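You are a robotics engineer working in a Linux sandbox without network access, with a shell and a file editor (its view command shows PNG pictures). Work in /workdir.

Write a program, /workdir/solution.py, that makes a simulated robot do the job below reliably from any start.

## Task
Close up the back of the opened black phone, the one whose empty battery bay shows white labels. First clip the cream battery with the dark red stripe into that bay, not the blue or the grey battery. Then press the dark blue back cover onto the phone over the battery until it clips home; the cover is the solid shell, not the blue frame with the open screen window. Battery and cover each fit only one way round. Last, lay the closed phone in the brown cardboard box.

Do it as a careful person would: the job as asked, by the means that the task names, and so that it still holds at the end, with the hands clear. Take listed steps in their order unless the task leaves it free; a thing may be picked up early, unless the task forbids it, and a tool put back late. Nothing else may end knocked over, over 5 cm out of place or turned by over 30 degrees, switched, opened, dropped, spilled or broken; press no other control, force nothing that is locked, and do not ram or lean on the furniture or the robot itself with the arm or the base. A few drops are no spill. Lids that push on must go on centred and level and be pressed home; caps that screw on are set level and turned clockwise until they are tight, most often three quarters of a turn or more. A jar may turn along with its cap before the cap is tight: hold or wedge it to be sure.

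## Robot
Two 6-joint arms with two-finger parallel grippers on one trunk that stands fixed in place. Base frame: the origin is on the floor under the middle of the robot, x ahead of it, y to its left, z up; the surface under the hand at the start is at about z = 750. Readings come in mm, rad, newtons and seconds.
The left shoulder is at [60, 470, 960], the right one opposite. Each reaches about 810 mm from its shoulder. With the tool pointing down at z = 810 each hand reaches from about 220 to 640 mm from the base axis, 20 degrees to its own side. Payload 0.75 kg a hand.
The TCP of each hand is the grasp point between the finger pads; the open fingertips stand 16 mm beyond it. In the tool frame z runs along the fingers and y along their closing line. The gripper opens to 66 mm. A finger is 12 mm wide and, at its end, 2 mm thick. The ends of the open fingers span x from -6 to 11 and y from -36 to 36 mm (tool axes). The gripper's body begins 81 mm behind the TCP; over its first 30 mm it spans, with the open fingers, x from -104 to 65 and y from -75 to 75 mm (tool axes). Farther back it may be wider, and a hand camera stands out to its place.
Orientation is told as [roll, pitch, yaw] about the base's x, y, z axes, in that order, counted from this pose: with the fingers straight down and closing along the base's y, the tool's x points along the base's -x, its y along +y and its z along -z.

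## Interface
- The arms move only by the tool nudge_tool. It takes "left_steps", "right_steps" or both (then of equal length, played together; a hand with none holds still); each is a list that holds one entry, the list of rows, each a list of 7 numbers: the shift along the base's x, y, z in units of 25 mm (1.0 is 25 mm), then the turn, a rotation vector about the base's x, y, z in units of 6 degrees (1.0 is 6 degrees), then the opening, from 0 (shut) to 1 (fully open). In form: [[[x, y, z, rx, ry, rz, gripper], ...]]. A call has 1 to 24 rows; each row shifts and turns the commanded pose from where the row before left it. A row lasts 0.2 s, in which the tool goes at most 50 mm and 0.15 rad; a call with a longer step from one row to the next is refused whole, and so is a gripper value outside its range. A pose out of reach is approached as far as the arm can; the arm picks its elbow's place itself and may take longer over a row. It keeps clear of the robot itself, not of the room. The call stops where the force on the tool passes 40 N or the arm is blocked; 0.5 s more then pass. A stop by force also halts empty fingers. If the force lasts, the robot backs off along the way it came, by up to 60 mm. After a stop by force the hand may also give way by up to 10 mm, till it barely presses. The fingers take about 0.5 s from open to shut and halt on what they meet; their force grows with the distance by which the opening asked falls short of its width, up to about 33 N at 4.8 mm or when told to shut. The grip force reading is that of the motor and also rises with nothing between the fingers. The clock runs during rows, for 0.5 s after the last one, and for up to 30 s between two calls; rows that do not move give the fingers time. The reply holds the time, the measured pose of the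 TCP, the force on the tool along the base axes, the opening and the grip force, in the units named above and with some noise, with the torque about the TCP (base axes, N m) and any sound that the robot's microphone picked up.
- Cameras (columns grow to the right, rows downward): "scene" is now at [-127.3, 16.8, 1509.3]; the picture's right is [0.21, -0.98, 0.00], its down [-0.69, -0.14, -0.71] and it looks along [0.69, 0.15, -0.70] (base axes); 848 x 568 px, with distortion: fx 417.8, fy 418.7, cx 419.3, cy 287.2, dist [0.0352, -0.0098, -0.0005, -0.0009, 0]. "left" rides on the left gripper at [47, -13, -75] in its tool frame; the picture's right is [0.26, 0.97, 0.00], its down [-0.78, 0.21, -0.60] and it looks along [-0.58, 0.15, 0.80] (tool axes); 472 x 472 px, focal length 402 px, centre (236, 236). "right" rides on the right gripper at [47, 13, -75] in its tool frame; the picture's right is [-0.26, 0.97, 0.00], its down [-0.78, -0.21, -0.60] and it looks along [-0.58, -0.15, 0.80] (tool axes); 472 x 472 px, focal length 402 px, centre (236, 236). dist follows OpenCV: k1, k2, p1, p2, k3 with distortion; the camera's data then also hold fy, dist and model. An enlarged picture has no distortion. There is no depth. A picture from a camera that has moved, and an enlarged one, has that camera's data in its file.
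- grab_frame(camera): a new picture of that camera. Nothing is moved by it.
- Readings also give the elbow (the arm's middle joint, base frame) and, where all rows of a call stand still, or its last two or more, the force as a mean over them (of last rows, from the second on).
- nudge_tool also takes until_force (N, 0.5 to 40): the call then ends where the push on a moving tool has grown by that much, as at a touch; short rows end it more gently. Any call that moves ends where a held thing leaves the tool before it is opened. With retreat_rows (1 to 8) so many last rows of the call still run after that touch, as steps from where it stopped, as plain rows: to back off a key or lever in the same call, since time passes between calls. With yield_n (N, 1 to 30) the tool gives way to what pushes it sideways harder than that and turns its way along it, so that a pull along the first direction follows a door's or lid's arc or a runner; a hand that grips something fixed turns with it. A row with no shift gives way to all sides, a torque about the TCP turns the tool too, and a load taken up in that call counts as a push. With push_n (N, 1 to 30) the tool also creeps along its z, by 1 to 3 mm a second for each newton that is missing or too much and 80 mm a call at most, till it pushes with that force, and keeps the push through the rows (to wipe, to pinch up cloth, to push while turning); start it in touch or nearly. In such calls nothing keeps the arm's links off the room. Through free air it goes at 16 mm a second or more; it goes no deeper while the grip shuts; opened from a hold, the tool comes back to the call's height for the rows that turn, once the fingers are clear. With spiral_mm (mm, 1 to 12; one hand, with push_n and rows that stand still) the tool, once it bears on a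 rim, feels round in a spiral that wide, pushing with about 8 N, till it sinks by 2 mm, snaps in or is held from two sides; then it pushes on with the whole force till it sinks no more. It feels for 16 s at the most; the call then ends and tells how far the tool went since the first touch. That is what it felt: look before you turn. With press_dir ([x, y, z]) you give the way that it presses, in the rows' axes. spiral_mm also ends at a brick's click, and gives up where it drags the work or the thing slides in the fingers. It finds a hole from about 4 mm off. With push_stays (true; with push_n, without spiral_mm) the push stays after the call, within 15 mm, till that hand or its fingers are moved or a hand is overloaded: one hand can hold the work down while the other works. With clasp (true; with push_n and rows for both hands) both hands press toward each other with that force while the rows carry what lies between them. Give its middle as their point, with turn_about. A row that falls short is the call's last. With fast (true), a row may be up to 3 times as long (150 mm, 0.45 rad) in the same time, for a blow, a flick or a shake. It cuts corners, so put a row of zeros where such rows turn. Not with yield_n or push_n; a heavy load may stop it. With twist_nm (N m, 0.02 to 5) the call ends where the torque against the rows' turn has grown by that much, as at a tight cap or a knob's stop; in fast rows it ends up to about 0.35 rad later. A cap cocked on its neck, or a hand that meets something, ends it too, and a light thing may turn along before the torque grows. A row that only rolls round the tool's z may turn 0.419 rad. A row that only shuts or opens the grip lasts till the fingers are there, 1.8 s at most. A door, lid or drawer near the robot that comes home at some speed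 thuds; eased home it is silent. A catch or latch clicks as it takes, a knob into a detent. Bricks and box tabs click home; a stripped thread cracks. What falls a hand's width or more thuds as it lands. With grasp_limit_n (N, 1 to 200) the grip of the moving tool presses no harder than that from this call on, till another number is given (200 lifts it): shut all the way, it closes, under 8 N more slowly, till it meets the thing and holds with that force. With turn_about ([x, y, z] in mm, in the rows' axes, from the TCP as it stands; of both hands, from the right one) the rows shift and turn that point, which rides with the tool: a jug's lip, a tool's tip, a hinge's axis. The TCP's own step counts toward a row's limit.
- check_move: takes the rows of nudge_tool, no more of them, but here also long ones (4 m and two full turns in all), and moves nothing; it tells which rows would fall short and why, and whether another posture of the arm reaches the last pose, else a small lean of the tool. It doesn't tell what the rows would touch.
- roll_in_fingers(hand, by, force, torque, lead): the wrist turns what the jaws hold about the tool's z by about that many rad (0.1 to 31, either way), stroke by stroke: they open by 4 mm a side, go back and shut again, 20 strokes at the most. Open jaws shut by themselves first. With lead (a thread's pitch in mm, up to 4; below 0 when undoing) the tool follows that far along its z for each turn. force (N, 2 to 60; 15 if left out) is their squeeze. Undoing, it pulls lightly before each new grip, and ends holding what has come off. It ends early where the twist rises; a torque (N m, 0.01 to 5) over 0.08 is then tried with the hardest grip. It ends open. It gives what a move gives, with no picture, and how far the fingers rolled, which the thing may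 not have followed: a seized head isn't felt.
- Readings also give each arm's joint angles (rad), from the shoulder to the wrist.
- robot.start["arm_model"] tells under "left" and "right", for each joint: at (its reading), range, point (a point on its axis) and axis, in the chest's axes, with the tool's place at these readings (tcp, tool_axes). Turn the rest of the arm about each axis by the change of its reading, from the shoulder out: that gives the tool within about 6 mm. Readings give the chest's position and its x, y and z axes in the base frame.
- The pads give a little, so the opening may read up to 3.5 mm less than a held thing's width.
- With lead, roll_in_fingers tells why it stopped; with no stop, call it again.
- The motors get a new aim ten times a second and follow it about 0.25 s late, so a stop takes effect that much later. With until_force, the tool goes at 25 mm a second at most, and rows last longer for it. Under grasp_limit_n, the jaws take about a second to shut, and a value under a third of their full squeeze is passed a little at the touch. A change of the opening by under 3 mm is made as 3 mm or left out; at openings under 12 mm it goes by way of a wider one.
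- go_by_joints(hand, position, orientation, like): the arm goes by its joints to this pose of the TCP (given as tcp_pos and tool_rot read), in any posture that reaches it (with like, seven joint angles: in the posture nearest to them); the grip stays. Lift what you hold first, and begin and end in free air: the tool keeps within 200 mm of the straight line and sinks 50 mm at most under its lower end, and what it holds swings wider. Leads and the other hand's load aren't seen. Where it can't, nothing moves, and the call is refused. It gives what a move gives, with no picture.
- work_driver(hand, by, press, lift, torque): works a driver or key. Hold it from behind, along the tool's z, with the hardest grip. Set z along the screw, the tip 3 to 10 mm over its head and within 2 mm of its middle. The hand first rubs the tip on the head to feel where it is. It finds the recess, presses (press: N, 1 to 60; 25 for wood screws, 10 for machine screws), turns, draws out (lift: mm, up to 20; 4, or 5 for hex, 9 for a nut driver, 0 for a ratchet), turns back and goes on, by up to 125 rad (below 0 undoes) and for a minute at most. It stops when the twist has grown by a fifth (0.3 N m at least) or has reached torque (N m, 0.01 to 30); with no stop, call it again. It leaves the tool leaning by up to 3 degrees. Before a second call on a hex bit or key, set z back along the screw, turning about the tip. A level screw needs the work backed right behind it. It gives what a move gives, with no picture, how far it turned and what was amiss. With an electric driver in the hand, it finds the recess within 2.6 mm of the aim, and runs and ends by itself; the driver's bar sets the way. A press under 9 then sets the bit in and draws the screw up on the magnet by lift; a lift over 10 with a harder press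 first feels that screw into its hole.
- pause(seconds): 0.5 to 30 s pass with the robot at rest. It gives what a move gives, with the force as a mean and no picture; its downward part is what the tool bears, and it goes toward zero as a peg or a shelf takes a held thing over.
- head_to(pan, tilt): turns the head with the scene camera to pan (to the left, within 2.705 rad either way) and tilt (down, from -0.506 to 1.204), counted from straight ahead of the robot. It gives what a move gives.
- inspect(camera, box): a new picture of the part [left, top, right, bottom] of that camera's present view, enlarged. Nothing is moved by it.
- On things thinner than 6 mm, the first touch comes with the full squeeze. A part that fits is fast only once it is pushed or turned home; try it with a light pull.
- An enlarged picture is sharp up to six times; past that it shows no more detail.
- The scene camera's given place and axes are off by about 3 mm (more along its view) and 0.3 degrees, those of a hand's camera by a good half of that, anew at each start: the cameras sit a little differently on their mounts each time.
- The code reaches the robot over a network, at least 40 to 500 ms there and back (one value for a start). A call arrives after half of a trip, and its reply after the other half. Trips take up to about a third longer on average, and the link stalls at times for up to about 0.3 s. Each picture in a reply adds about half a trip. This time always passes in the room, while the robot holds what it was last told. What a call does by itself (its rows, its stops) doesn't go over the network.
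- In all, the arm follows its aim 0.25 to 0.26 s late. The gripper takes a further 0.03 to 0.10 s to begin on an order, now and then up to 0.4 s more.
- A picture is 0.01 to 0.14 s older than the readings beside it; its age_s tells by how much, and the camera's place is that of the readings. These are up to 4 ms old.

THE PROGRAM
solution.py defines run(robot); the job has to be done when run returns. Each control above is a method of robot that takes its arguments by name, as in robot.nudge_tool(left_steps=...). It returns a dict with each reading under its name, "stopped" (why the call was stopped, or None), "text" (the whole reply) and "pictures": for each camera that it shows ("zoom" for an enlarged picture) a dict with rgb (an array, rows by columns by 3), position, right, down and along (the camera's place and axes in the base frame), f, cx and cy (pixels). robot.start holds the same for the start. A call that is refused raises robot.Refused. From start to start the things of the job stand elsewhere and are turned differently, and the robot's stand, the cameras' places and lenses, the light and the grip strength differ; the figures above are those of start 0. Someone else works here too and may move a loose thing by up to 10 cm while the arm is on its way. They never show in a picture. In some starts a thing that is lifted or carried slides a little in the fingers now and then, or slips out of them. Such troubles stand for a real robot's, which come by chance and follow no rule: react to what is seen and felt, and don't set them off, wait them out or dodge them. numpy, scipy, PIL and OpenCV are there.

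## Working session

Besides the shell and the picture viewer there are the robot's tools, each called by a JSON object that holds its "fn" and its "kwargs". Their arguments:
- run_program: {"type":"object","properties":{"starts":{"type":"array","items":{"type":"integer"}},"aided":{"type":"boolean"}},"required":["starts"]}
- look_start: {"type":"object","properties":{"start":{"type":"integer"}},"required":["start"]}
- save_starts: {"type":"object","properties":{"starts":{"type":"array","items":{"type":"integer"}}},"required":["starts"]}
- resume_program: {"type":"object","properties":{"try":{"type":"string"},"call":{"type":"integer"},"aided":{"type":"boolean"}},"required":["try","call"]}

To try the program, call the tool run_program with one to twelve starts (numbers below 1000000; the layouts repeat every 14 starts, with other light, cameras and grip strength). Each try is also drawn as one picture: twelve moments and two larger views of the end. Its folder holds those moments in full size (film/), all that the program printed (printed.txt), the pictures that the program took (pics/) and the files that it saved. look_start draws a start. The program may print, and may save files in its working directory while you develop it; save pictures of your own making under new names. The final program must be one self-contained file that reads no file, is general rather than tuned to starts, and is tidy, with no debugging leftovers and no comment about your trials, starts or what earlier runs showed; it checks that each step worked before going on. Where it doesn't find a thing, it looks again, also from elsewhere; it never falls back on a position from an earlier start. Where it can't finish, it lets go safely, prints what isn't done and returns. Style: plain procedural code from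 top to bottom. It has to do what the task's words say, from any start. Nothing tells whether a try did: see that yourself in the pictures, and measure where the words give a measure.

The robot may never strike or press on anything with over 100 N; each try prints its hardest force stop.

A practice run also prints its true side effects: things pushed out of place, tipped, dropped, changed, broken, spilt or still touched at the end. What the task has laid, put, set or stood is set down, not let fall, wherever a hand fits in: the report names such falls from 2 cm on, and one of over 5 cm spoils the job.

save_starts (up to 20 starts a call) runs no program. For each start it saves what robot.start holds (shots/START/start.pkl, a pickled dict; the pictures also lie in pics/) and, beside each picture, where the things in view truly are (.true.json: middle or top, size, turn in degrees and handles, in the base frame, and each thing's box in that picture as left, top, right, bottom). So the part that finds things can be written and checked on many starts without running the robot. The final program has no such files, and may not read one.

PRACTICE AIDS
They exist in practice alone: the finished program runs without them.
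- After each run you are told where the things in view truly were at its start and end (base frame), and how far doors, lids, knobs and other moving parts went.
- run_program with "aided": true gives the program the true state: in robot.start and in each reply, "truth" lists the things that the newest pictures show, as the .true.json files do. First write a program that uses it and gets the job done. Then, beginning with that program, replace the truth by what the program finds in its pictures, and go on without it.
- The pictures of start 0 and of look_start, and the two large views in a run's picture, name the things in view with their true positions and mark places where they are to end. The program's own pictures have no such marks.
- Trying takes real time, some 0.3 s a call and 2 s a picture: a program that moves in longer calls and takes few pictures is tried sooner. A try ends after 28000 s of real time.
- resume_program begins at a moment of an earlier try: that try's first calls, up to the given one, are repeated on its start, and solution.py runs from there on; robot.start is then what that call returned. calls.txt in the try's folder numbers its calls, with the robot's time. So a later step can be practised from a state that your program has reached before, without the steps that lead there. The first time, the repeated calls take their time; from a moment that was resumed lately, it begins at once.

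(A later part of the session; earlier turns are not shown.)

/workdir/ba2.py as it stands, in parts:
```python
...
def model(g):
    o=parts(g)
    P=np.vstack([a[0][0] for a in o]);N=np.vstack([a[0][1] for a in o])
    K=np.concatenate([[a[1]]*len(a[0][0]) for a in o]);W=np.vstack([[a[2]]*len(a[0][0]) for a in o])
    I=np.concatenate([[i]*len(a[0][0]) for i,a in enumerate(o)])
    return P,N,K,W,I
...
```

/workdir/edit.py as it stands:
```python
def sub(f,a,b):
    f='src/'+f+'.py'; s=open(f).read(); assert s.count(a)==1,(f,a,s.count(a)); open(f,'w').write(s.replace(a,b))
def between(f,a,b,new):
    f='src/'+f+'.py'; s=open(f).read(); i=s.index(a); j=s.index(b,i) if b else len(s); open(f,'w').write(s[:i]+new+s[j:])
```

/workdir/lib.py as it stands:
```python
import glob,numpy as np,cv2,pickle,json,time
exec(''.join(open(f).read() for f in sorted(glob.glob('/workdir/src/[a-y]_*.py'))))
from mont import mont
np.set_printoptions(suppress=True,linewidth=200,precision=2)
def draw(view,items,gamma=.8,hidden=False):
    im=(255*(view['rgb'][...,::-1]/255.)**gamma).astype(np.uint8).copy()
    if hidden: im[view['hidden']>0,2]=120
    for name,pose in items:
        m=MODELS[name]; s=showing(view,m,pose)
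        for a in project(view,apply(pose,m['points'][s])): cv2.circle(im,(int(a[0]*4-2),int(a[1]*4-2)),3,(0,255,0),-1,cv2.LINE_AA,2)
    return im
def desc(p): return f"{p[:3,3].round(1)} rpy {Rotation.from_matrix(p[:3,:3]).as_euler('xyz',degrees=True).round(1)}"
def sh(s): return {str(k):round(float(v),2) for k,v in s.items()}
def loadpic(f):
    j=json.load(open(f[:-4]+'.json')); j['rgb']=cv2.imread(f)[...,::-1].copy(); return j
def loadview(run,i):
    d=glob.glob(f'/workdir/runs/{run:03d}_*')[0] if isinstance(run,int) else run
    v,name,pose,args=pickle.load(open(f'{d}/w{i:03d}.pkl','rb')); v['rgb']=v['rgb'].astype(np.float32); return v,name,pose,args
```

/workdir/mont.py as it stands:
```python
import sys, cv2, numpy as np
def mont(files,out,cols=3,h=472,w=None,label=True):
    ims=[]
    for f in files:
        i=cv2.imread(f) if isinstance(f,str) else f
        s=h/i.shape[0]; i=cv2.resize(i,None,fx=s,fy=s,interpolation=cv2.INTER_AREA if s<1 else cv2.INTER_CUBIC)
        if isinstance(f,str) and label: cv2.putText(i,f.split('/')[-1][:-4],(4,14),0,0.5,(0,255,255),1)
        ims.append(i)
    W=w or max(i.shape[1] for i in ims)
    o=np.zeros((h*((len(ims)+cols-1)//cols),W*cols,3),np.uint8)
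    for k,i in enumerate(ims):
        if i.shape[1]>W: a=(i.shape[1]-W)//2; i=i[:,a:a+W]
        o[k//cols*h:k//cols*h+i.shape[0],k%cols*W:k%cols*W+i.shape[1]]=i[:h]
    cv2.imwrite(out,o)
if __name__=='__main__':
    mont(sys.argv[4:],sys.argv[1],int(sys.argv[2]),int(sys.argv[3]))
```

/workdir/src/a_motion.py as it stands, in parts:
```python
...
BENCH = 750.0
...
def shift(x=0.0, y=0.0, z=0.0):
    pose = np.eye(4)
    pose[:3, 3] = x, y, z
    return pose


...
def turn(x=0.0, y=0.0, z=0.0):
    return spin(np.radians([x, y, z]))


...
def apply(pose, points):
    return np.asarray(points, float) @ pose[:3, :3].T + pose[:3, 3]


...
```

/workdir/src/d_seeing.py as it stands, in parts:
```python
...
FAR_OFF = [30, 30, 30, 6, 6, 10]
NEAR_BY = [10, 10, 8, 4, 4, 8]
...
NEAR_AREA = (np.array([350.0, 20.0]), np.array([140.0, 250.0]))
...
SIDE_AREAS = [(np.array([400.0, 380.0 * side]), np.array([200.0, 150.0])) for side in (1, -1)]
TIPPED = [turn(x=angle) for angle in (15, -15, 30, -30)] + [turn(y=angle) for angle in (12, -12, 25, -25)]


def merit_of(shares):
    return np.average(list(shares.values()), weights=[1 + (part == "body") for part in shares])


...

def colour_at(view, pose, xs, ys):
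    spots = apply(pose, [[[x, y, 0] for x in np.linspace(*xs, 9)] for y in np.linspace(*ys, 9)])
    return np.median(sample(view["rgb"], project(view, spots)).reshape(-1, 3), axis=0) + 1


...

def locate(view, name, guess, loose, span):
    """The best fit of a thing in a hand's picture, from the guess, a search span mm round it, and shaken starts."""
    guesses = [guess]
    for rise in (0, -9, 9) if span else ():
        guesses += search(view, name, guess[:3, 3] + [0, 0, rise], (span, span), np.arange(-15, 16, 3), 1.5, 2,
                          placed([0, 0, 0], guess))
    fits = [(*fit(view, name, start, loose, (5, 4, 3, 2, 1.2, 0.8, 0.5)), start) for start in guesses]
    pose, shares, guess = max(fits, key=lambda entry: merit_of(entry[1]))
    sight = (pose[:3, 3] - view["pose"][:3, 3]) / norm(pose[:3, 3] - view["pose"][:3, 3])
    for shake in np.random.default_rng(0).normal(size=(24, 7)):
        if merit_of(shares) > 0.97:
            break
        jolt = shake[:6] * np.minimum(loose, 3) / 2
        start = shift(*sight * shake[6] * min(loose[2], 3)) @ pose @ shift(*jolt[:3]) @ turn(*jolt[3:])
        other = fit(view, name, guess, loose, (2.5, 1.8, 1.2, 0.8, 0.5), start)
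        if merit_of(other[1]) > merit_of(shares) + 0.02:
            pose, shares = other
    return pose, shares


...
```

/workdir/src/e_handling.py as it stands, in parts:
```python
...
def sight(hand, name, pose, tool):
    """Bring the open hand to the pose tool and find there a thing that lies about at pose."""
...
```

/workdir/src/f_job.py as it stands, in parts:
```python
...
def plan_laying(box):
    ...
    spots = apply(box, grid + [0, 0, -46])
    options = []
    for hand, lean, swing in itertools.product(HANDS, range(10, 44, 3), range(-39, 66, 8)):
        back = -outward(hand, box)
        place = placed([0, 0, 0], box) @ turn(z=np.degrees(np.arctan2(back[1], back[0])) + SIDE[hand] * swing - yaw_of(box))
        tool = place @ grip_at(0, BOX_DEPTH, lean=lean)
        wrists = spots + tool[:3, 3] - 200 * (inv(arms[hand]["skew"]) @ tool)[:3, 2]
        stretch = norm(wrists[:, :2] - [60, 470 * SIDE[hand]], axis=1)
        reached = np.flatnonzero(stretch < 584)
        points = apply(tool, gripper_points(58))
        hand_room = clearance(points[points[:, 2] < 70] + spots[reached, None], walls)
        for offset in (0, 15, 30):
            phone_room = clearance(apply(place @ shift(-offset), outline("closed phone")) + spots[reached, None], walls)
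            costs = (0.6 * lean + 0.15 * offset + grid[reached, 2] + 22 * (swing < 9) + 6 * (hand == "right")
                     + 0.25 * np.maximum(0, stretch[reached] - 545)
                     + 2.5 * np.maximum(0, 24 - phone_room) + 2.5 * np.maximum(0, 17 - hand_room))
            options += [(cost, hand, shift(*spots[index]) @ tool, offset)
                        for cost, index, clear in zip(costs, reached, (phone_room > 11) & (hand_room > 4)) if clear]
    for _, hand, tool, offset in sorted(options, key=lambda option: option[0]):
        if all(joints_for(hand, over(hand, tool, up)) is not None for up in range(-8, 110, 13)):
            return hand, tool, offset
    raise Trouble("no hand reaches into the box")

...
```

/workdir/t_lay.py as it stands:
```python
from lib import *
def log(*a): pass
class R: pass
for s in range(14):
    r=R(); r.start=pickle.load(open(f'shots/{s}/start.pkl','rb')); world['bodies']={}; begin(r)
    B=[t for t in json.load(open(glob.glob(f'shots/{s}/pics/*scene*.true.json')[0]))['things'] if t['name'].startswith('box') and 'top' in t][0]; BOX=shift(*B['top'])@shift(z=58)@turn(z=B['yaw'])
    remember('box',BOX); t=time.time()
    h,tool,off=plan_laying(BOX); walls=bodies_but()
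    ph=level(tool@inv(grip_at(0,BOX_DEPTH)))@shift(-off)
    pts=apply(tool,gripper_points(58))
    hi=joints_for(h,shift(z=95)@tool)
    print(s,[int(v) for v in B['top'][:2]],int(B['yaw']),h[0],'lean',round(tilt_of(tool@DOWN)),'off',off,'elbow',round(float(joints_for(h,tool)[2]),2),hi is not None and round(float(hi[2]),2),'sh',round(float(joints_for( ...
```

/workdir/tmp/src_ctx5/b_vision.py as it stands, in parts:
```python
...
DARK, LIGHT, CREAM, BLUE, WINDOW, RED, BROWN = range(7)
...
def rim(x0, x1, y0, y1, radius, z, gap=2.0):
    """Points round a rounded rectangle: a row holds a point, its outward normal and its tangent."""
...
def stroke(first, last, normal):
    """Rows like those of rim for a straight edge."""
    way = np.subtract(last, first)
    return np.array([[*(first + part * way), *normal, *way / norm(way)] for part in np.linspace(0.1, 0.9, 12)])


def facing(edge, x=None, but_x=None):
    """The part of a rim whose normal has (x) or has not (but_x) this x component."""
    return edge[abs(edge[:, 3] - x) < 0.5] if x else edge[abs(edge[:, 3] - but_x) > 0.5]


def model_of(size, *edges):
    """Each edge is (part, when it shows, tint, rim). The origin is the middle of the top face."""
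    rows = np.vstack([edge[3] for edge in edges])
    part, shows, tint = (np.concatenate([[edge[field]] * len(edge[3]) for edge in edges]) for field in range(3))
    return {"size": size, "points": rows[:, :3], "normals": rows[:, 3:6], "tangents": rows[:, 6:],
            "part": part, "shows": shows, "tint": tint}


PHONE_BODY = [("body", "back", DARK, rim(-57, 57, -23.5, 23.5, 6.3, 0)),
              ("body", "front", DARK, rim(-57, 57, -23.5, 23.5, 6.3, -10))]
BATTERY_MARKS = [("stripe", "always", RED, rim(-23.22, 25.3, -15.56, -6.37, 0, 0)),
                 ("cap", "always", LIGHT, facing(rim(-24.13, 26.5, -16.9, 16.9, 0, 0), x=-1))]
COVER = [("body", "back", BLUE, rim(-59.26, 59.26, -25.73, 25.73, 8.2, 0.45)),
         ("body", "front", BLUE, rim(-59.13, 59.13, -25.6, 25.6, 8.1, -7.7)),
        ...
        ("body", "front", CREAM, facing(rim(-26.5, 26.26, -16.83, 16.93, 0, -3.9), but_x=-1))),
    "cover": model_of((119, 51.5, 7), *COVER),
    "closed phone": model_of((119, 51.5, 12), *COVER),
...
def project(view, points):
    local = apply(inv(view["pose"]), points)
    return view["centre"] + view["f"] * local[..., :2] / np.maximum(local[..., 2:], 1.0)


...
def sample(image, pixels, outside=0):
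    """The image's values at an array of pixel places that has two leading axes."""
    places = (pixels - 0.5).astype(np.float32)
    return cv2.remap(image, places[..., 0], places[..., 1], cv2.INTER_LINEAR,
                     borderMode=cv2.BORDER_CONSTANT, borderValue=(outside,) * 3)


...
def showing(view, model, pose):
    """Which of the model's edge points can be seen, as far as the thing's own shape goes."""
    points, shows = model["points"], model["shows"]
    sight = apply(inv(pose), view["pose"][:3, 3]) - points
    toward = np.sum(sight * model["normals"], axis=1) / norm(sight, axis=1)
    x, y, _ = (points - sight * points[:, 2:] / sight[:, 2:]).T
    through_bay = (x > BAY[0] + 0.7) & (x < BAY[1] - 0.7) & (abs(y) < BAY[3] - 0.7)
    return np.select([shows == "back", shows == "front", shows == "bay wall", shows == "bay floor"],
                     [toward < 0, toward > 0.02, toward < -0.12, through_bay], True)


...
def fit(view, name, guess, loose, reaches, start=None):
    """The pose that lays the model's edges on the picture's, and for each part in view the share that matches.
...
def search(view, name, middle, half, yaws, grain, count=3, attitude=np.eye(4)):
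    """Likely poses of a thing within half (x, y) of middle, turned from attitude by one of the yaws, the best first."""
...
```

{"fn": "resume_program", "kwargs": {"try": "038_start21", "call": 169, "aided": true}}

```text
start 21: the program ran to its end; ended at 333 s after 4 calls; force stops 1, the hardest at 40 N; side effects: cover is still touched; picture: runs/041_start21/film.png
truly, at the start (base frame, mm): opened keypad phone middle [319.0, 0.0, 756.0], turned -130.0 degrees; box for repaired phones top [554.0, 12.0, 752.0], turned -3.0 degrees; cream phone battery middle [350.0, -100.0, 788.0], turned 90.0 degrees; small transformer middle [354.0, -101.0, 767.0], turned 90.0 degrees; hot air heat knob middle [419.0, -252.0, 808.0], turned to -0.0 degrees (shut -120.0, open 120.0); hot air switch middle [424.0, -295.0, 807.0], turned to 12.0 degrees (shut 12.0, open -12.0); phone back cover middle [350.0, 150.0, 781.0], turned 90.0 degrees; hot air station middle [495.0, -266.0, 817.0], turned -90.0 degrees; solder wire spool middle [366.0, 150.0, 763.0], turned 90.0 degrees; hot air handpiece middle [534.0, -188.0, 795.0], turned -180.0 degrees; hot air cradle middle [543.0, -188.0, 780.0], turned 90.0 degrees; hot air station flex middle [463.0, 118.0, 757.0]; box for repaired phones middle [554.0, 12.0, 780.0], turned -3.0 degrees; grey phone battery middle [495.0, 200.0, 753.0], turned 172.0 degrees; hot air station plug middle [460.0, 350.0, 783.0], turned 90.0 degrees; blue phone battery middle [555.0, 175.0, 753.0], turned -160.0 degrees
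truly, at the end (base frame, mm): box for repaired phones top [554.0, 12.0, 752.0], turned -3.0 degrees; phone back cover middle [493.0, 74.0, 841.0], turned -92.0 degrees; hot air station flex middle [463.0, 118.0, 757.0]; box for repaired phones middle [554.0, 12.0, 780.0], turned -3.0 degrees; grey phone battery middle [495.0, 200.0, 753.0], turned 172.0 degrees; blue phone battery middle [555.0, 175.0, 753.0], turned -160.0 degrees; solder wire spool middle [366.0, 150.0, 763.0], turned 90.0 degrees; small transformer middle [355.0, -100.0, 767.0], turned 90.0 degrees; hot air switch middle [424.0, -295.0, 807.0], turned to 12.0 degrees (shut 12.0, open -12.0); hot air heat knob middle [419.0, -252.0, 808.0], turned to -0.0 degrees (shut -120.0, open 120.0); cream socket adaptor middle [689.0, 233.0, 841.0], turned 80.0 degrees; hot air handpiece middle [534.0, -188.0, 795.0], turned -180.0 degrees; hot air station plug middle [460.0, 350.0, 783.0], turned 90.0 degrees; hot air cradle middle [543.0, -188.0, 780.0], turned 90.0 degrees; screen glue tube middle [717.0, -47.0, 758.0], turned 90.0 degrees; hot air station middle [495.0, -266.0, 817.0], turned -90.0 degrees
truly, parts that move: hot air heat knob turns from -120 (shut) to 120 (open) degrees: -0 at the start, -0 to -0 on the way, -0 at the end; hot air switch turns from 12 (shut) to -12 (open) degrees: 12 at the start, 12 to 12 on the way, 12 at the end
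```

```bash
cd /workdir && cut -c1-260 runs/041_start21/out.txt
```

```text
   327.8
   329.1 None [] [0.874, 1.066, 0.0, 0.621, -0.337, 1.236, -2.292] [ 2.4 -4.4 36.5] [ 24.9 -28.1  -5.6]
   330.3 stopped (left hand): the force on the tool passed its limit at 40 N (the readings are from after the stop); the commanded pose is now the measured one ['stopped (left hand): the force on the tool passed its limit at 40 N (the readings are from after t
   331.5 None [] [0.874, 1.054, 0.0, 0.532, -0.333, 1.3, -2.311] [ 1.4 -2.8 11.6] [-23.6  28.4  -1.8]
   333.2 None [] [0.885, 0.745, 0.0, 1.183, -0.38, 1.018, -2.185] [ 2.3 -4.7 30.1] [ 17.3 -21.4  -4.6]
```

```bash
cd /workdir && python3 - <<'E'
from edit import *
sub('f_job','0.25 * np.maximum(0, stretch[reached] - 545)','0.9 * np.maximum(0, stretch[reached] - 548)')
sub('f_job','stretch < 584','stretch < 568')
E
sed -i 's/hi=joints_for(h,shift(z=95)@tool)/hi=joints_for(h,over(h,tool,95))/' t_lay.py; python3 t_lay.py
```

```text
0 [549, 42] -176 l lean 31 off 0 elbow 0.98 1.04 sh 1.02 up -2 room ph 21 hand 12 5.6
1 [615, 85] 90 l lean 34 off 0 elbow 0.93 0.98 sh 1.04 up 6 room ph 16 hand 13 3.7
2 [557, -44] -10 r lean 31 off 0 elbow 0.93 0.99 sh 1.04 up -2 room ph 20 hand 8 5.3
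3 [581, -29] 102 r lean 34 off 0 elbow 0.94 1.0 sh 1.05 up -2 room ph 16 hand 10 3.1
4 [520, -27] 76 r lean 28 off 0 elbow 1.12 1.15 sh 0.93 up -2 room ph 22 hand 16 7.3
5 [532, -66] 85 r lean 25 off 0 elbow 1.08 1.11 sh 0.95 up -1 room ph 16 hand 18 6.5
6 [575, -22] -77 r lean 34 off 0 elbow 0.93 1.0 sh 1.05 up -2 room ph 16 hand 10 3.6
7 [554, 12] -3 l lean 37 off 0 elbow 0.91 0.97 sh 1.07 up 6 room ph 21 hand 13 5.4
8 [574, -39] 174 r lean 37 off 0 elbow 0.92 0.99 sh 1.07 up -2 room ph 20 hand 5 3.7
9 [557, -8] -63 r lean 31 off 0 elbow 0.93 0.98 sh 1.05 up -2 room ph 17 hand 14 4.4
10 [550, 38] -180 l lean 28 off 15 elbow 0.91 0.95 sh 1.05 up -2 room ph 31 hand 16 5.1
11 [593, -57] -21 r lean 34 off 0 elbow 0.96 1.0 sh 1.02 up 6 room ph 17 hand 15 3.4
12 [535, 0] 96 r lean 34 off 0 elbow 1.0 1.06 sh 1.02 up -2 room ph 15 hand 9 5.7
13 [505, 11] -87 l lean 28 off 0 elbow 0.95 0.99 sh 1.01 up -2 room ph 17 hand 16 7.9
```

```bash
cd /workdir && python3 - <<'E'
from edit import *
sub('f_job','0.9 * np.maximum(0, stretch[reached] - 548)','np.maximum(0, stretch[reached] - 540) ** 2 / 50')
sub('f_job','stretch < 568','stretch < 572')
E
python3 t_lay.py
```

```text
0 [549, 42] -176 l lean 31 off 0 elbow 0.98 1.04 sh 1.02 up -2 room ph 21 hand 12 5.6
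1 [615, 85] 90 l lean 34 off 0 elbow 0.93 0.98 sh 1.04 up 6 room ph 16 hand 13 3.6
2 [557, -44] -10 r lean 31 off 0 elbow 0.93 0.99 sh 1.04 up -2 room ph 20 hand 8 4.8
3 [581, -29] 102 r lean 34 off 0 elbow 0.94 1.0 sh 1.05 up -2 room ph 16 hand 10 3.6
4 [520, -27] 76 r lean 25 off 0 elbow 1.05 1.08 sh 0.96 up -1 room ph 22 hand 16 7.3
5 [532, -66] 85 r lean 25 off 0 elbow 1.08 1.11 sh 0.95 up -1 room ph 16 hand 18 6.6
6 [575, -22] -77 r lean 34 off 0 elbow 0.93 1.0 sh 1.05 up -2 room ph 16 hand 10 3.0
7 [554, 12] -3 l lean 37 off 0 elbow 0.91 0.97 sh 1.07 up 6 room ph 21 hand 13 5.0
8 [574, -39] 174 r lean 37 off 0 elbow 0.92 0.99 sh 1.07 up -2 room ph 20 hand 5 3.3
9 [557, -8] -63 r lean 31 off 0 elbow 0.93 0.98 sh 1.05 up -2 room ph 17 hand 14 4.9
10 [550, 38] -180 l lean 28 off 0 elbow 0.89 0.95 sh 1.05 up -2 room ph 22 hand 17 5.2
11 [593, -57] -21 r lean 34 off 0 elbow 0.96 1.0 sh 1.02 up 6 room ph 17 hand 15 3.5
12 [535, 0] 96 r lean 34 off 0 elbow 1.0 1.06 sh 1.02 up -2 room ph 15 hand 9 6.3
13 [505, 11] -87 l lean 28 off 0 elbow 0.95 0.99 sh 1.01 up -2 room ph 17 hand 16 8.7
```

```bash
cd /workdir && python3 - <<'E'
from edit import *
sub('f_job','np.maximum(0, stretch[reached] - 540) ** 2 / 50','np.maximum(0, stretch[reached] - 548) ** 2 / 45')
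E
python3 t_lay.py
```

```text
0 [549, 42] -176 l lean 28 off 0 elbow 0.92 0.97 sh 1.04 up -2 room ph 21 hand 13 6.0
1 [615, 85] 90 l lean 34 off 0 elbow 0.93 0.98 sh 1.04 up 6 room ph 16 hand 13 4.0
2 [557, -44] -10 r lean 31 off 0 elbow 0.93 0.99 sh 1.04 up -2 room ph 20 hand 8 4.9
3 [581, -29] 102 r lean 34 off 0 elbow 0.94 1.0 sh 1.05 up -2 room ph 16 hand 10 3.4
4 [520, -27] 76 r lean 25 off 0 elbow 1.05 1.08 sh 0.96 up -1 room ph 22 hand 16 6.9
5 [532, -66] 85 r lean 22 off 0 elbow 1.03 1.05 sh 0.97 up -1 room ph 16 hand 20 6.0
6 [575, -22] -77 r lean 34 off 0 elbow 0.93 1.0 sh 1.05 up -2 room ph 16 hand 10 3.4
7 [554, 12] -3 l lean 37 off 0 elbow 0.91 0.97 sh 1.07 up 6 room ph 21 hand 13 4.9
8 [574, -39] 174 r lean 37 off 0 elbow 0.92 0.99 sh 1.07 up -2 room ph 20 hand 5 4.4
9 [557, -8] -63 r lean 31 off 0 elbow 0.93 0.98 sh 1.05 up -2 room ph 17 hand 14 5.0
10 [550, 38] -180 l lean 28 off 0 elbow 0.89 0.95 sh 1.05 up -2 room ph 22 hand 17 5.5
11 [593, -57] -21 r lean 31 off 0 elbow 0.89 0.94 sh 1.06 up -2 room ph 17 hand 14 3.6
12 [535, 0] 96 r lean 34 off 0 elbow 0.94 1.01 sh 1.05 up -2 room ph 16 hand 10 6.4
13 [505, 11] -87 l lean 28 off 0 elbow 0.95 0.99 sh 1.01 up -2 room ph 17 hand 16 9.3
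```

```bash
cd /workdir && python3 - <<'E'
from edit import *
sub('f_job','np.maximum(0, stretch[reached] - 548) ** 2 / 45','np.maximum(0, stretch[reached] - 548) ** 2 / 60')
sub('f_job','stretch < 572','stretch < 580')
E
sed -i "s/,round(time.time()-t,1))/,round(norm(apply(tool,[0,0,-200])[:2]-[60,470*SIDE[h]])))/" t_lay.py; python3 t_lay.py
```

```text
0 [549, 42] -176 l lean 28 off 0 elbow 0.92 0.97 sh 1.04 up -2 room ph 21 hand 13 566
1 [615, 85] 90 l lean 31 off 0 elbow 0.86 0.92 sh 1.08 up -2 room ph 17 hand 14 573
2 [557, -44] -10 r lean 31 off 0 elbow 0.82 0.89 sh 1.1 up -2 room ph 21 hand 13 576
3 [581, -29] 102 r lean 31 off 0 elbow 0.81 0.88 sh 1.1 up -2 room ph 16 hand 14 577
4 [520, -27] 76 r lean 22 off 0 elbow 0.98 1.0 sh 0.98 up -1 room ph 22 hand 17 560
5 [532, -66] 85 r lean 22 off 0 elbow 1.0 1.03 sh 0.98 up -1 room ph 17 hand 19 557
6 [575, -22] -77 r lean 31 off 0 elbow 0.86 0.92 sh 1.08 up -2 room ph 16 hand 12 573
7 [554, 12] -3 l lean 34 off 0 elbow 0.84 0.9 sh 1.09 up 6 room ph 22 hand 15 574
8 [574, -39] 174 r lean 31 off 0 elbow 0.78 0.85 sh 1.12 up -2 room ph 21 hand 12 580
9 [557, -8] -63 r lean 28 off 0 elbow 0.84 0.89 sh 1.08 up -2 room ph 17 hand 17 575
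10 [550, 38] -180 l lean 28 off 0 elbow 0.89 0.95 sh 1.05 up -2 room ph 22 hand 17 569
11 [593, -57] -21 r lean 31 off 0 elbow 0.89 0.94 sh 1.06 up -2 room ph 17 hand 14 570
12 [535, 0] 96 r lean 31 off 0 elbow 0.83 0.89 sh 1.09 up -2 room ph 16 hand 14 575
13 [505, 11] -87 l lean 28 off 0 elbow 0.95 0.99 sh 1.01 up -2 room ph 17 hand 16 563
```

```bash
cd /workdir && sed -i 's/stretch < 580/stretch < 578/' src/f_job.py && python3 - <<'E'
from edit import *
sub('b_vision','''    return {"size": size, "points": rows[:, :3],''','''    rows[:, 5] += (shows == "upper") * 1.0 - (shows == "lower")
    return {"size": size, "points": rows[:, :3],''')
sub('b_vision','''    toward = np.sum(sight * model["normals"], axis=1) / norm(sight, axis=1)
''','''    toward = np.sum((sight * model["normals"])[:, :2], axis=1) / norm(sight, axis=1)
    above = sight[:, 2] / norm(sight, axis=1)
''')
sub('b_vision','''    return np.select([shows == "back", shows == "front", shows == "bay wall", shows == "bay floor"],
                     [toward < 0, toward > 0.02, toward < -0.12, through_bay], True)
''','''    rules = {"upper": toward * above < 0, "lower": toward * np.sign(above) > 0.02, "above": above > 0.15, "below": above < -0.15,
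             "facing": toward > 0.15, "front": toward > 0.02, "back": toward < 0, "bay wall": toward < -0.12, "bay floor": through_bay}
    return np.select([shows == rule for rule in rules], list(rules.values()), True)
''')
s=open('src/b_vision.py').read()
s=s.replace('("body", "back",','("body", "upper",').replace('("body", "front",','("body", "lower",')
s=s.replace('''    "cover": model_of(''','''    "tumbled battery": model_of((53, 34, 5), *[edge for silhouette, face, z in (("upper", "above", -0.4), ("lower", "below", -4.6)) for edge in (
        ("body", silhouette, CREAM, facing(rim(-24.1, 26.3, -16.8, 16.8, 0, z), but_x=-1)),
        ("cap", silhouette, DARK, facing(rim(-26.4, 26.3, -16.8, 16.8, 0, z, 3), x=-1)),
        ("cap", face, LIGHT, facing(rim(-24.1, 26.3, -16.8, 16.8, 0, z, 3), x=-1)))]),
    "cover": model_of(''')
open('src/b_vision.py','w').write(s)
E
cat > t_tum.py <<'E'
from lib import *
def log(*a): pass
T=shift(344,-63,767)@turn(z=3)@turn(x=-90)@shift(z=2.5)
ims=[]
for i in range(6):
    v,_,_,_=loadview(37,i)
    if i<2: p,s=fit(v,'tumbled battery',T,FAR_OFF,(5,4,3,2,1.2,.8,.8))
    else: p,s=locate(v,'tumbled battery',T,NEAR_BY,25)
    print(i,desc(p),sh(s)); im=draw(v,[('tumbled battery',p)]); c=project(v,p[:3,3]).astype(int); r=int(45*v['f']/norm(p[:3,3]-v['pose'][:3,3]))
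    im=cv2.resize(cv2.getRectSubPix(im,(2*r,2*r),tuple(map(float,c))),(400,400),interpolation=cv2.INTER_CUBIC); ims.append(im)
cv2.imwrite('tmp/a.png',np.vstack([np.hstack(ims[:3]),np.hstack(ims[3:])]))
E
python3 t_tum.py
```

```text
0 [344.  -63.8 769.2] rpy [-95.4  -1.3   3.3] {'body': 0.79}
1 [345.  -63.2 772.7] rpy [-95.1  -1.5   3. ] {'body': 0.67}
2 [353.9 -56.1 765.9] rpy [-96.8  -5.6   3.5] {'body': 0.87}
3 [343.  -56.1 766.4] rpy [-89.3  -1.4   3.3] {'cap': 1.0, 'body': 0.93}
4 [344.1 -56.4 766.4] rpy [-90.9  -0.6   3.3] {'cap': 0.95, 'body': 1.0}
5 [344.3 -57.4 766.4] rpy [-90.6  -1.7   2.9] {'cap': 1.0, 'body': 1.0}
```

View /workdir/tmp/a.png

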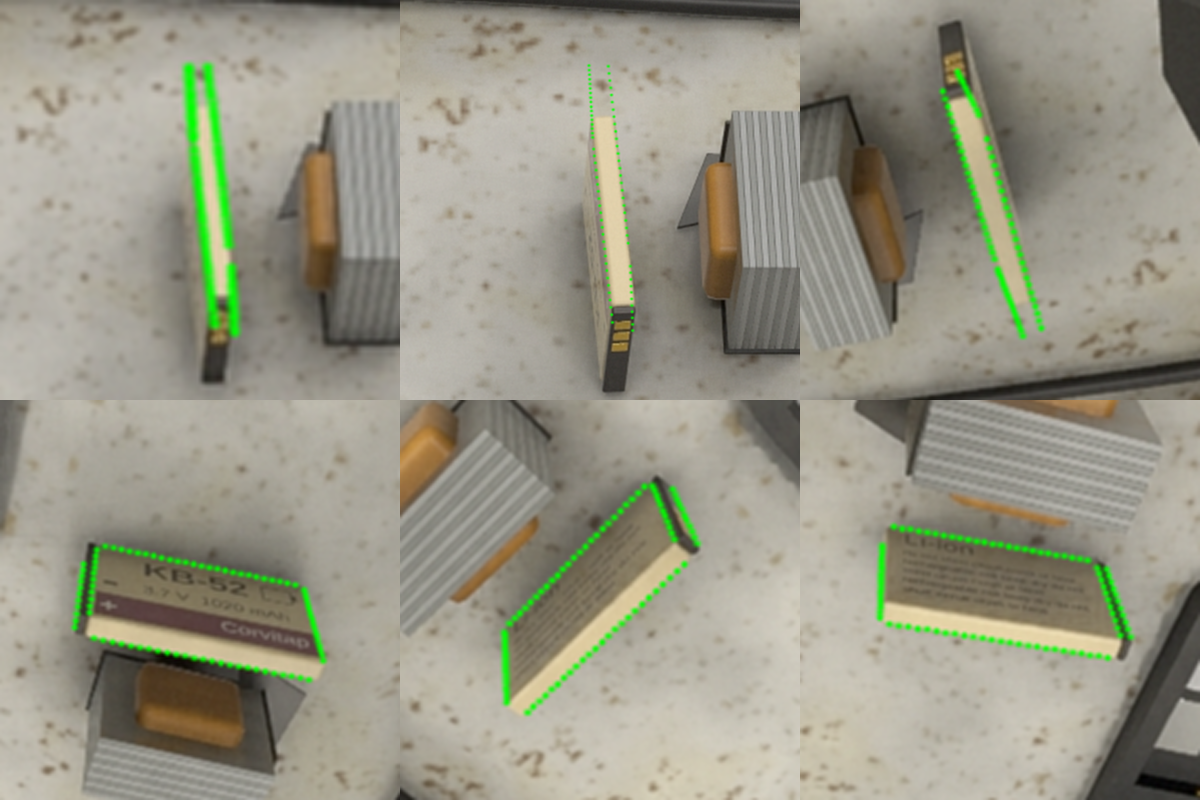

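```bash
cd /workdir && python3 - <<'E'
from edit import *
between('b_vision','    "tumbled battery": model_of(','    "cover": model_of(','''    "tumbled battery": model_of((53, 34, 5), *BATTERY_FACES, *BATTERY_CORNERS),
''')
sub('b_vision','''COVER = [("body"''','''BATTERY_FACES = [edge for outline, face, z in (("upper", "above", -0.4), ("lower", "below", -4.6)) for edge in (
    ("body", outline, CREAM, facing(rim(-24.1, 26.3, -16.8, 16.8, 0, z), but_x=-1)),
    ("cap", outline, DARK, facing(rim(-26.4, 26.3, -16.8, 16.8, 0, z, 3), x=-1)),
    ("cap", face, LIGHT, facing(rim(-24.1, 26.3, -16.8, 16.8, 0, z, 3), x=-1)))]
BATTERY_CORNERS = [(part, shows, tint, stroke((x, 16.8 * side, -1), (x, 16.8 * side, -4), (np.sign(x), side * out, 0))[::3])
                   for side in (-1, 1) for part, shows, tint, x, out in (
                       ("body", "corner", CREAM, 26.3, 1), ("cap", "corner", DARK, -26.4, 1))]
COVER = [("body"''')
sub('b_vision','''    toward = np.sum((sight * model["normals"])[:, :2], axis=1) / norm(sight, axis=1)
    above = sight[:, 2] / norm(sight, axis=1)
''','''    shares = sight * model["normals"] / norm(sight, axis=1, keepdims=True)
    toward, above = shares[:, 0] + shares[:, 1], sight[:, 2] / norm(sight, axis=1)
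''')
between('b_vision','    rules = {','    return np.select','''    rules = {"upper": toward * above < 0, "lower": toward * np.sign(above) > 0.02, "corner": shares[:, 0] * shares[:, 1] < 0,
             "above": above > 0.15, "below": above < -0.15, "front": toward > 0.02, "back": toward < 0,
             "bay wall": toward < -0.12, "bay floor": through_bay}
''')
sub('d_seeing','''TIPPED = [turn(x=angle) for angle in (15, -15, 30, -30)] + [turn(y=angle) for angle in (12, -12, 25, -25)]
''','''TIPPED = [turn(), *(turn(x=angle) for angle in (15, -15, 30, -30)), *(turn(y=angle) for angle in (12, -12, 25, -25))]
TUMBLED = [*(turn(x=angle) for angle in (180, 90, 60, 120, 30, 150)), *(turn(y=angle) for angle in (90, -90, 60, -60, 35, -35))]
ATTITUDES = {"box": [turn()], "tumbled battery": TUMBLED, "cover": TIPPED + [turn(x=180), turn(x=55), turn(x=-55)]}
''')
between('d_seeing','def colour_at(','def locate(','''def colour_at(view, pose, xs, ys, zs=(0, 0)):
    spots = apply(pose, [list(itertools.product(*(np.linspace(*span, 7) for span in (xs, ys, zs))))])
    return np.median(sample(view["rgb"], project(view, spots))[0], axis=0) + 1


def has_colours(view, name, pose):
    """Tell the cream battery with its red stripe and the blue cover from things of like shape."""
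    if name == "battery":
        cream, stripe = colour_at(view, pose, (-18, 24), (-4, 15)), colour_at(view, pose, (-20, 24), (-14, -8))
        return cream[0] > 1.03 * cream[2] and cream[1] > 1.25 * stripe[1] and stripe[0] / stripe[1] > 1.12 * cream[0] / cream[1]
    if name == "tumbled battery":
        cream = colour_at(view, pose, (-18, 24), (-15, 15), (-4, -1))
        return 1.08 < cream[0] / cream[2] < 1.7 and cream[0] < 1.25 * cream[1]
    if name in ("cover", "closed phone"):
        shell = colour_at(view, pose, (-20, 50), (-20, 20))
        return shell[2] > 1.25 * shell[0]
    return True


def spot(view, name, area):
    """The pose of a thing that lies in the area, level or not, or None."""
    big = name == "box"
    middle = np.array([*area[0], BENCH + (60 if big else 22)])
    best, best_merit = None, 0.68
    for attitude in ATTITUDES.get(name, TIPPED):
        for guess in search(view, name, middle, area[1], np.arange(0, 360, 4), 4 if big else 2, 4, attitude):
            pose, shares = fit(view, name, guess, [10, 10, 4, 3, 3, 10] if big else FAR_OFF,
                               (10, 6, 4, 3, 2) if big else (4, 3, 2, 1.2, 0.8, 0.8))
            if merit_of(shares) > best_merit and BENCH - 15 < pose[2, 3] < BENCH + 80 and has_colours(view, name, pose):
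                best, best_merit = pose, merit_of(shares)
                note(view, name, pose, shares)
        if best_merit > 0.8:
            break
    return best


''')
E
cat >> t_tum.py <<'E'
def note(v,n,p,s,*a,**k): print('   ',desc(p),sh(s))
v=loadview(37,0)[0]
for n in ('battery','tumbled battery'):
    t=time.time(); p=spot(v,n,NEAR_AREA); print(n,p is not None and desc(p),time.time()-t)
for att in TUMBLED:
    for g in search(v,'tumbled battery',np.array([*NEAR_AREA[0],772]),NEAR_AREA[1],np.arange(0,360,4),2,4,att):
        p,s=fit(v,'tumbled battery',g,FAR_OFF,(4,3,2,1.2,.8,.8))
        if merit_of(s)>.55: print(desc(att)[14:],desc(p),sh(s),colour_at(v,p,(-18,24),(-15,15),(-4,-1)),has_colours(v,'tumbled battery',p))
E
python3 t_tum.py
```

```text
0 [358.1 -65.9 747. ] rpy [-95.3 -10.5   4.4] {'body': 0.82, 'cap': 0.73}
1 [346.9 -63.2 772.1] rpy [-95.1  -0.5   2.9] {'body': 0.62, 'cap': 0.33}
2 [344.4 -56.1 765.7] rpy [-91.1   1.2   3.3] {'body': 0.8, 'cap': 0.73}
3 [343.1 -56.2 766.2] rpy [-89.2  -1.6   3.4] {'body': 0.93, 'cap': 1.0}
4 [344.3 -56.1 765.6] rpy [-91.   -1.1   3. ] {'body': 1.0, 'cap': 0.96}
5 [344.3 -57.2 766.1] rpy [-90.7  -1.6   3. ] {'body': 1.0, 'cap': 1.0}
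battery False 9.972668886184692Traceback (most recent call last):
  File "/workdir/t_tum.py", line 15, in <module>
    t=time.time(); p=spot(v,n,NEAR_AREA); print(n,p is not None and desc(p),time.time()-t)
                     ~~~~^^^^^^^^^^^^^^^
  File "<string>", line 688, in spot
NameError: name 'note' is not defined. Did you mean: 'None'?
```

```bash
cd /workdir && cat >> lib.py <<'E'
def note(v,n,p,s,*a,**k): print('   ',desc(p),sh(s))
def log(*a): pass
def keep(*a,**k): pass
E
python3 t_tum.py | tail -n +7
```

```text
battery False 9.683228254318237
    [338.9 -70.2 759.9] rpy [84.6 -0.2  3.2] {'cap': 0.53, 'body': 0.93}
    [338.7 -70.2 760.2] rpy [84.7  1.8  2.9] {'cap': 0.6, 'body': 0.94}
tumbled battery [338.7 -70.2 760.2] rpy [84.7  1.8  2.9] 2.6896605491638184
 [180.   0.   0.] [483.5 195.9 752.7] rpy [178.8  -0.9 -99.2] {'cap': 0.54, 'body': 1.0} [106.96 108.22 106.33] False
 [180.   0.   0.] [489.3 197.3 745.8] rpy [-179.8   -0.    81.6] {'cap': 1.0, 'body': 0.93} [107.56 108.77 107.63] False
 [90.  0.  0.] [338.9 -70.2 759.9] rpy [84.6 -0.2  3.2] {'cap': 0.53, 'body': 0.93} [219.2  198.95 156.13] True
 [90.  0.  0.] [338.7 -70.2 760.2] rpy [84.7  1.8  2.9] {'cap': 0.6, 'body': 0.94} [219.11 198.81 155.85] True
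 [90.  0.  0.] [489.1  91.1 758.8] rpy [90.9  2.2  5.9] {'cap': 0.13, 'body': 0.94} [139.19 115.75  84.53] True
 [90.  0.  0.] [484.6  90.4 764.3] rpy [90.8  2.5  5.9] {'cap': 0.13, 'body': 0.94} [140.22 116.4   84.44] True
 [60.  0.  0.] [498.1 201.9 735.4] rpy [ 75.7   9.5 -90.9] {'cap': 0.5, 'body': 0.73} [106.49 108.07 106.29] False
 [120.   0.   0.] [504.3 201.4 732.3] rpy [105.1  -3.2  84.2] {'cap': 0.38, 'body': 0.73} [108.58 110.29 109.84] False
 [120.   0.   0.] [427.1 186.4 807.1] rpy [117.9  15.  -86.3] {'cap': 1.0, 'body': 0.69} [108.36 110.05 108.93] False
 [30.  0.  0.] [512.3 200.2 733.4] rpy [26.4 -8.  88.2] {'cap': 0.88, 'body': 0.65} [106.94 107.91 106.77] False
 [150.   0.   0.] [481.6 193.6 762.6] rpy [152.2   7.5 -92.4] {'cap': 0.46, 'body': 0.65} [103.48 104.21 101.99] False
 [150.   0.   0.] [478.1 193.4 759.6] rpy [154.5   0.6  70.9] {'cap': 0.92, 'body': 0.44} [103.08 104.6  109.96] False
 [-0. 90.  0.] [365.2 102.2 789.7] rpy [-87.5  79.8 101.1] {'cap': 0.85, 'body': 0.41} [155.68 151.72 137.72] True
 [  0. -90.   0.] [318.3 -61.8 790. ] rpy [-121.9  -81.2   34.1] {'cap': 0.67, 'body': 0.76} [218.58 198.26 155.38] True
 [  0. -90.   0.] [318.7 -66.8 790.1] rpy [ 58.3 -81.1  33.8] {'cap': 0.67, 'body': 0.76} [218.54 198.24 155.43] True
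 [ 0. 60.  0.] [442.6 190.1 792.4] rpy [-15.9  53.2 -24.9] {'cap': 0.8, 'body': 0.61} [97.18 99.38 99.5 ] False
 [ 0. 35.  0.] [472.7 189.2 770.2] rpy [  4.6  29.8 -71.1] {'cap': 0.46, 'body': 0.69} [104.83 105.88 107.  ] False
 [  0. -35.   0.] [484.9 195.6 756.1] rpy [ -8.  -32.2 112.1] {'cap': 0.42, 'body': 0.7} [107.75 109.59 108.91] False
 [  0. -35.   0.] [ 343.1 -100.2  776.3] rpy [  4.4 -37.  173.3] {'cap': 0.23, 'body': 0.74} [135.68 122.66 117.8 ] True
 [  0. -35.   0.] [479.5 191.9 762. ] rpy [   6.2  -30.6 -126.4] {'cap': 0.38, 'body': 0.77} [108.56 110.09 108.37] False
 [  0. -35.   0.] [384.3 105.2 775.4] rpy [  -5.7  -31.2 -174.6] {'cap': 0.42, 'body': 0.63} [154.96 151.16 137.07] True<sys>:0: UserWarning: Gimbal lock detected. Setting third angle to zero since it is not possible to uniquely determine all angles.
```

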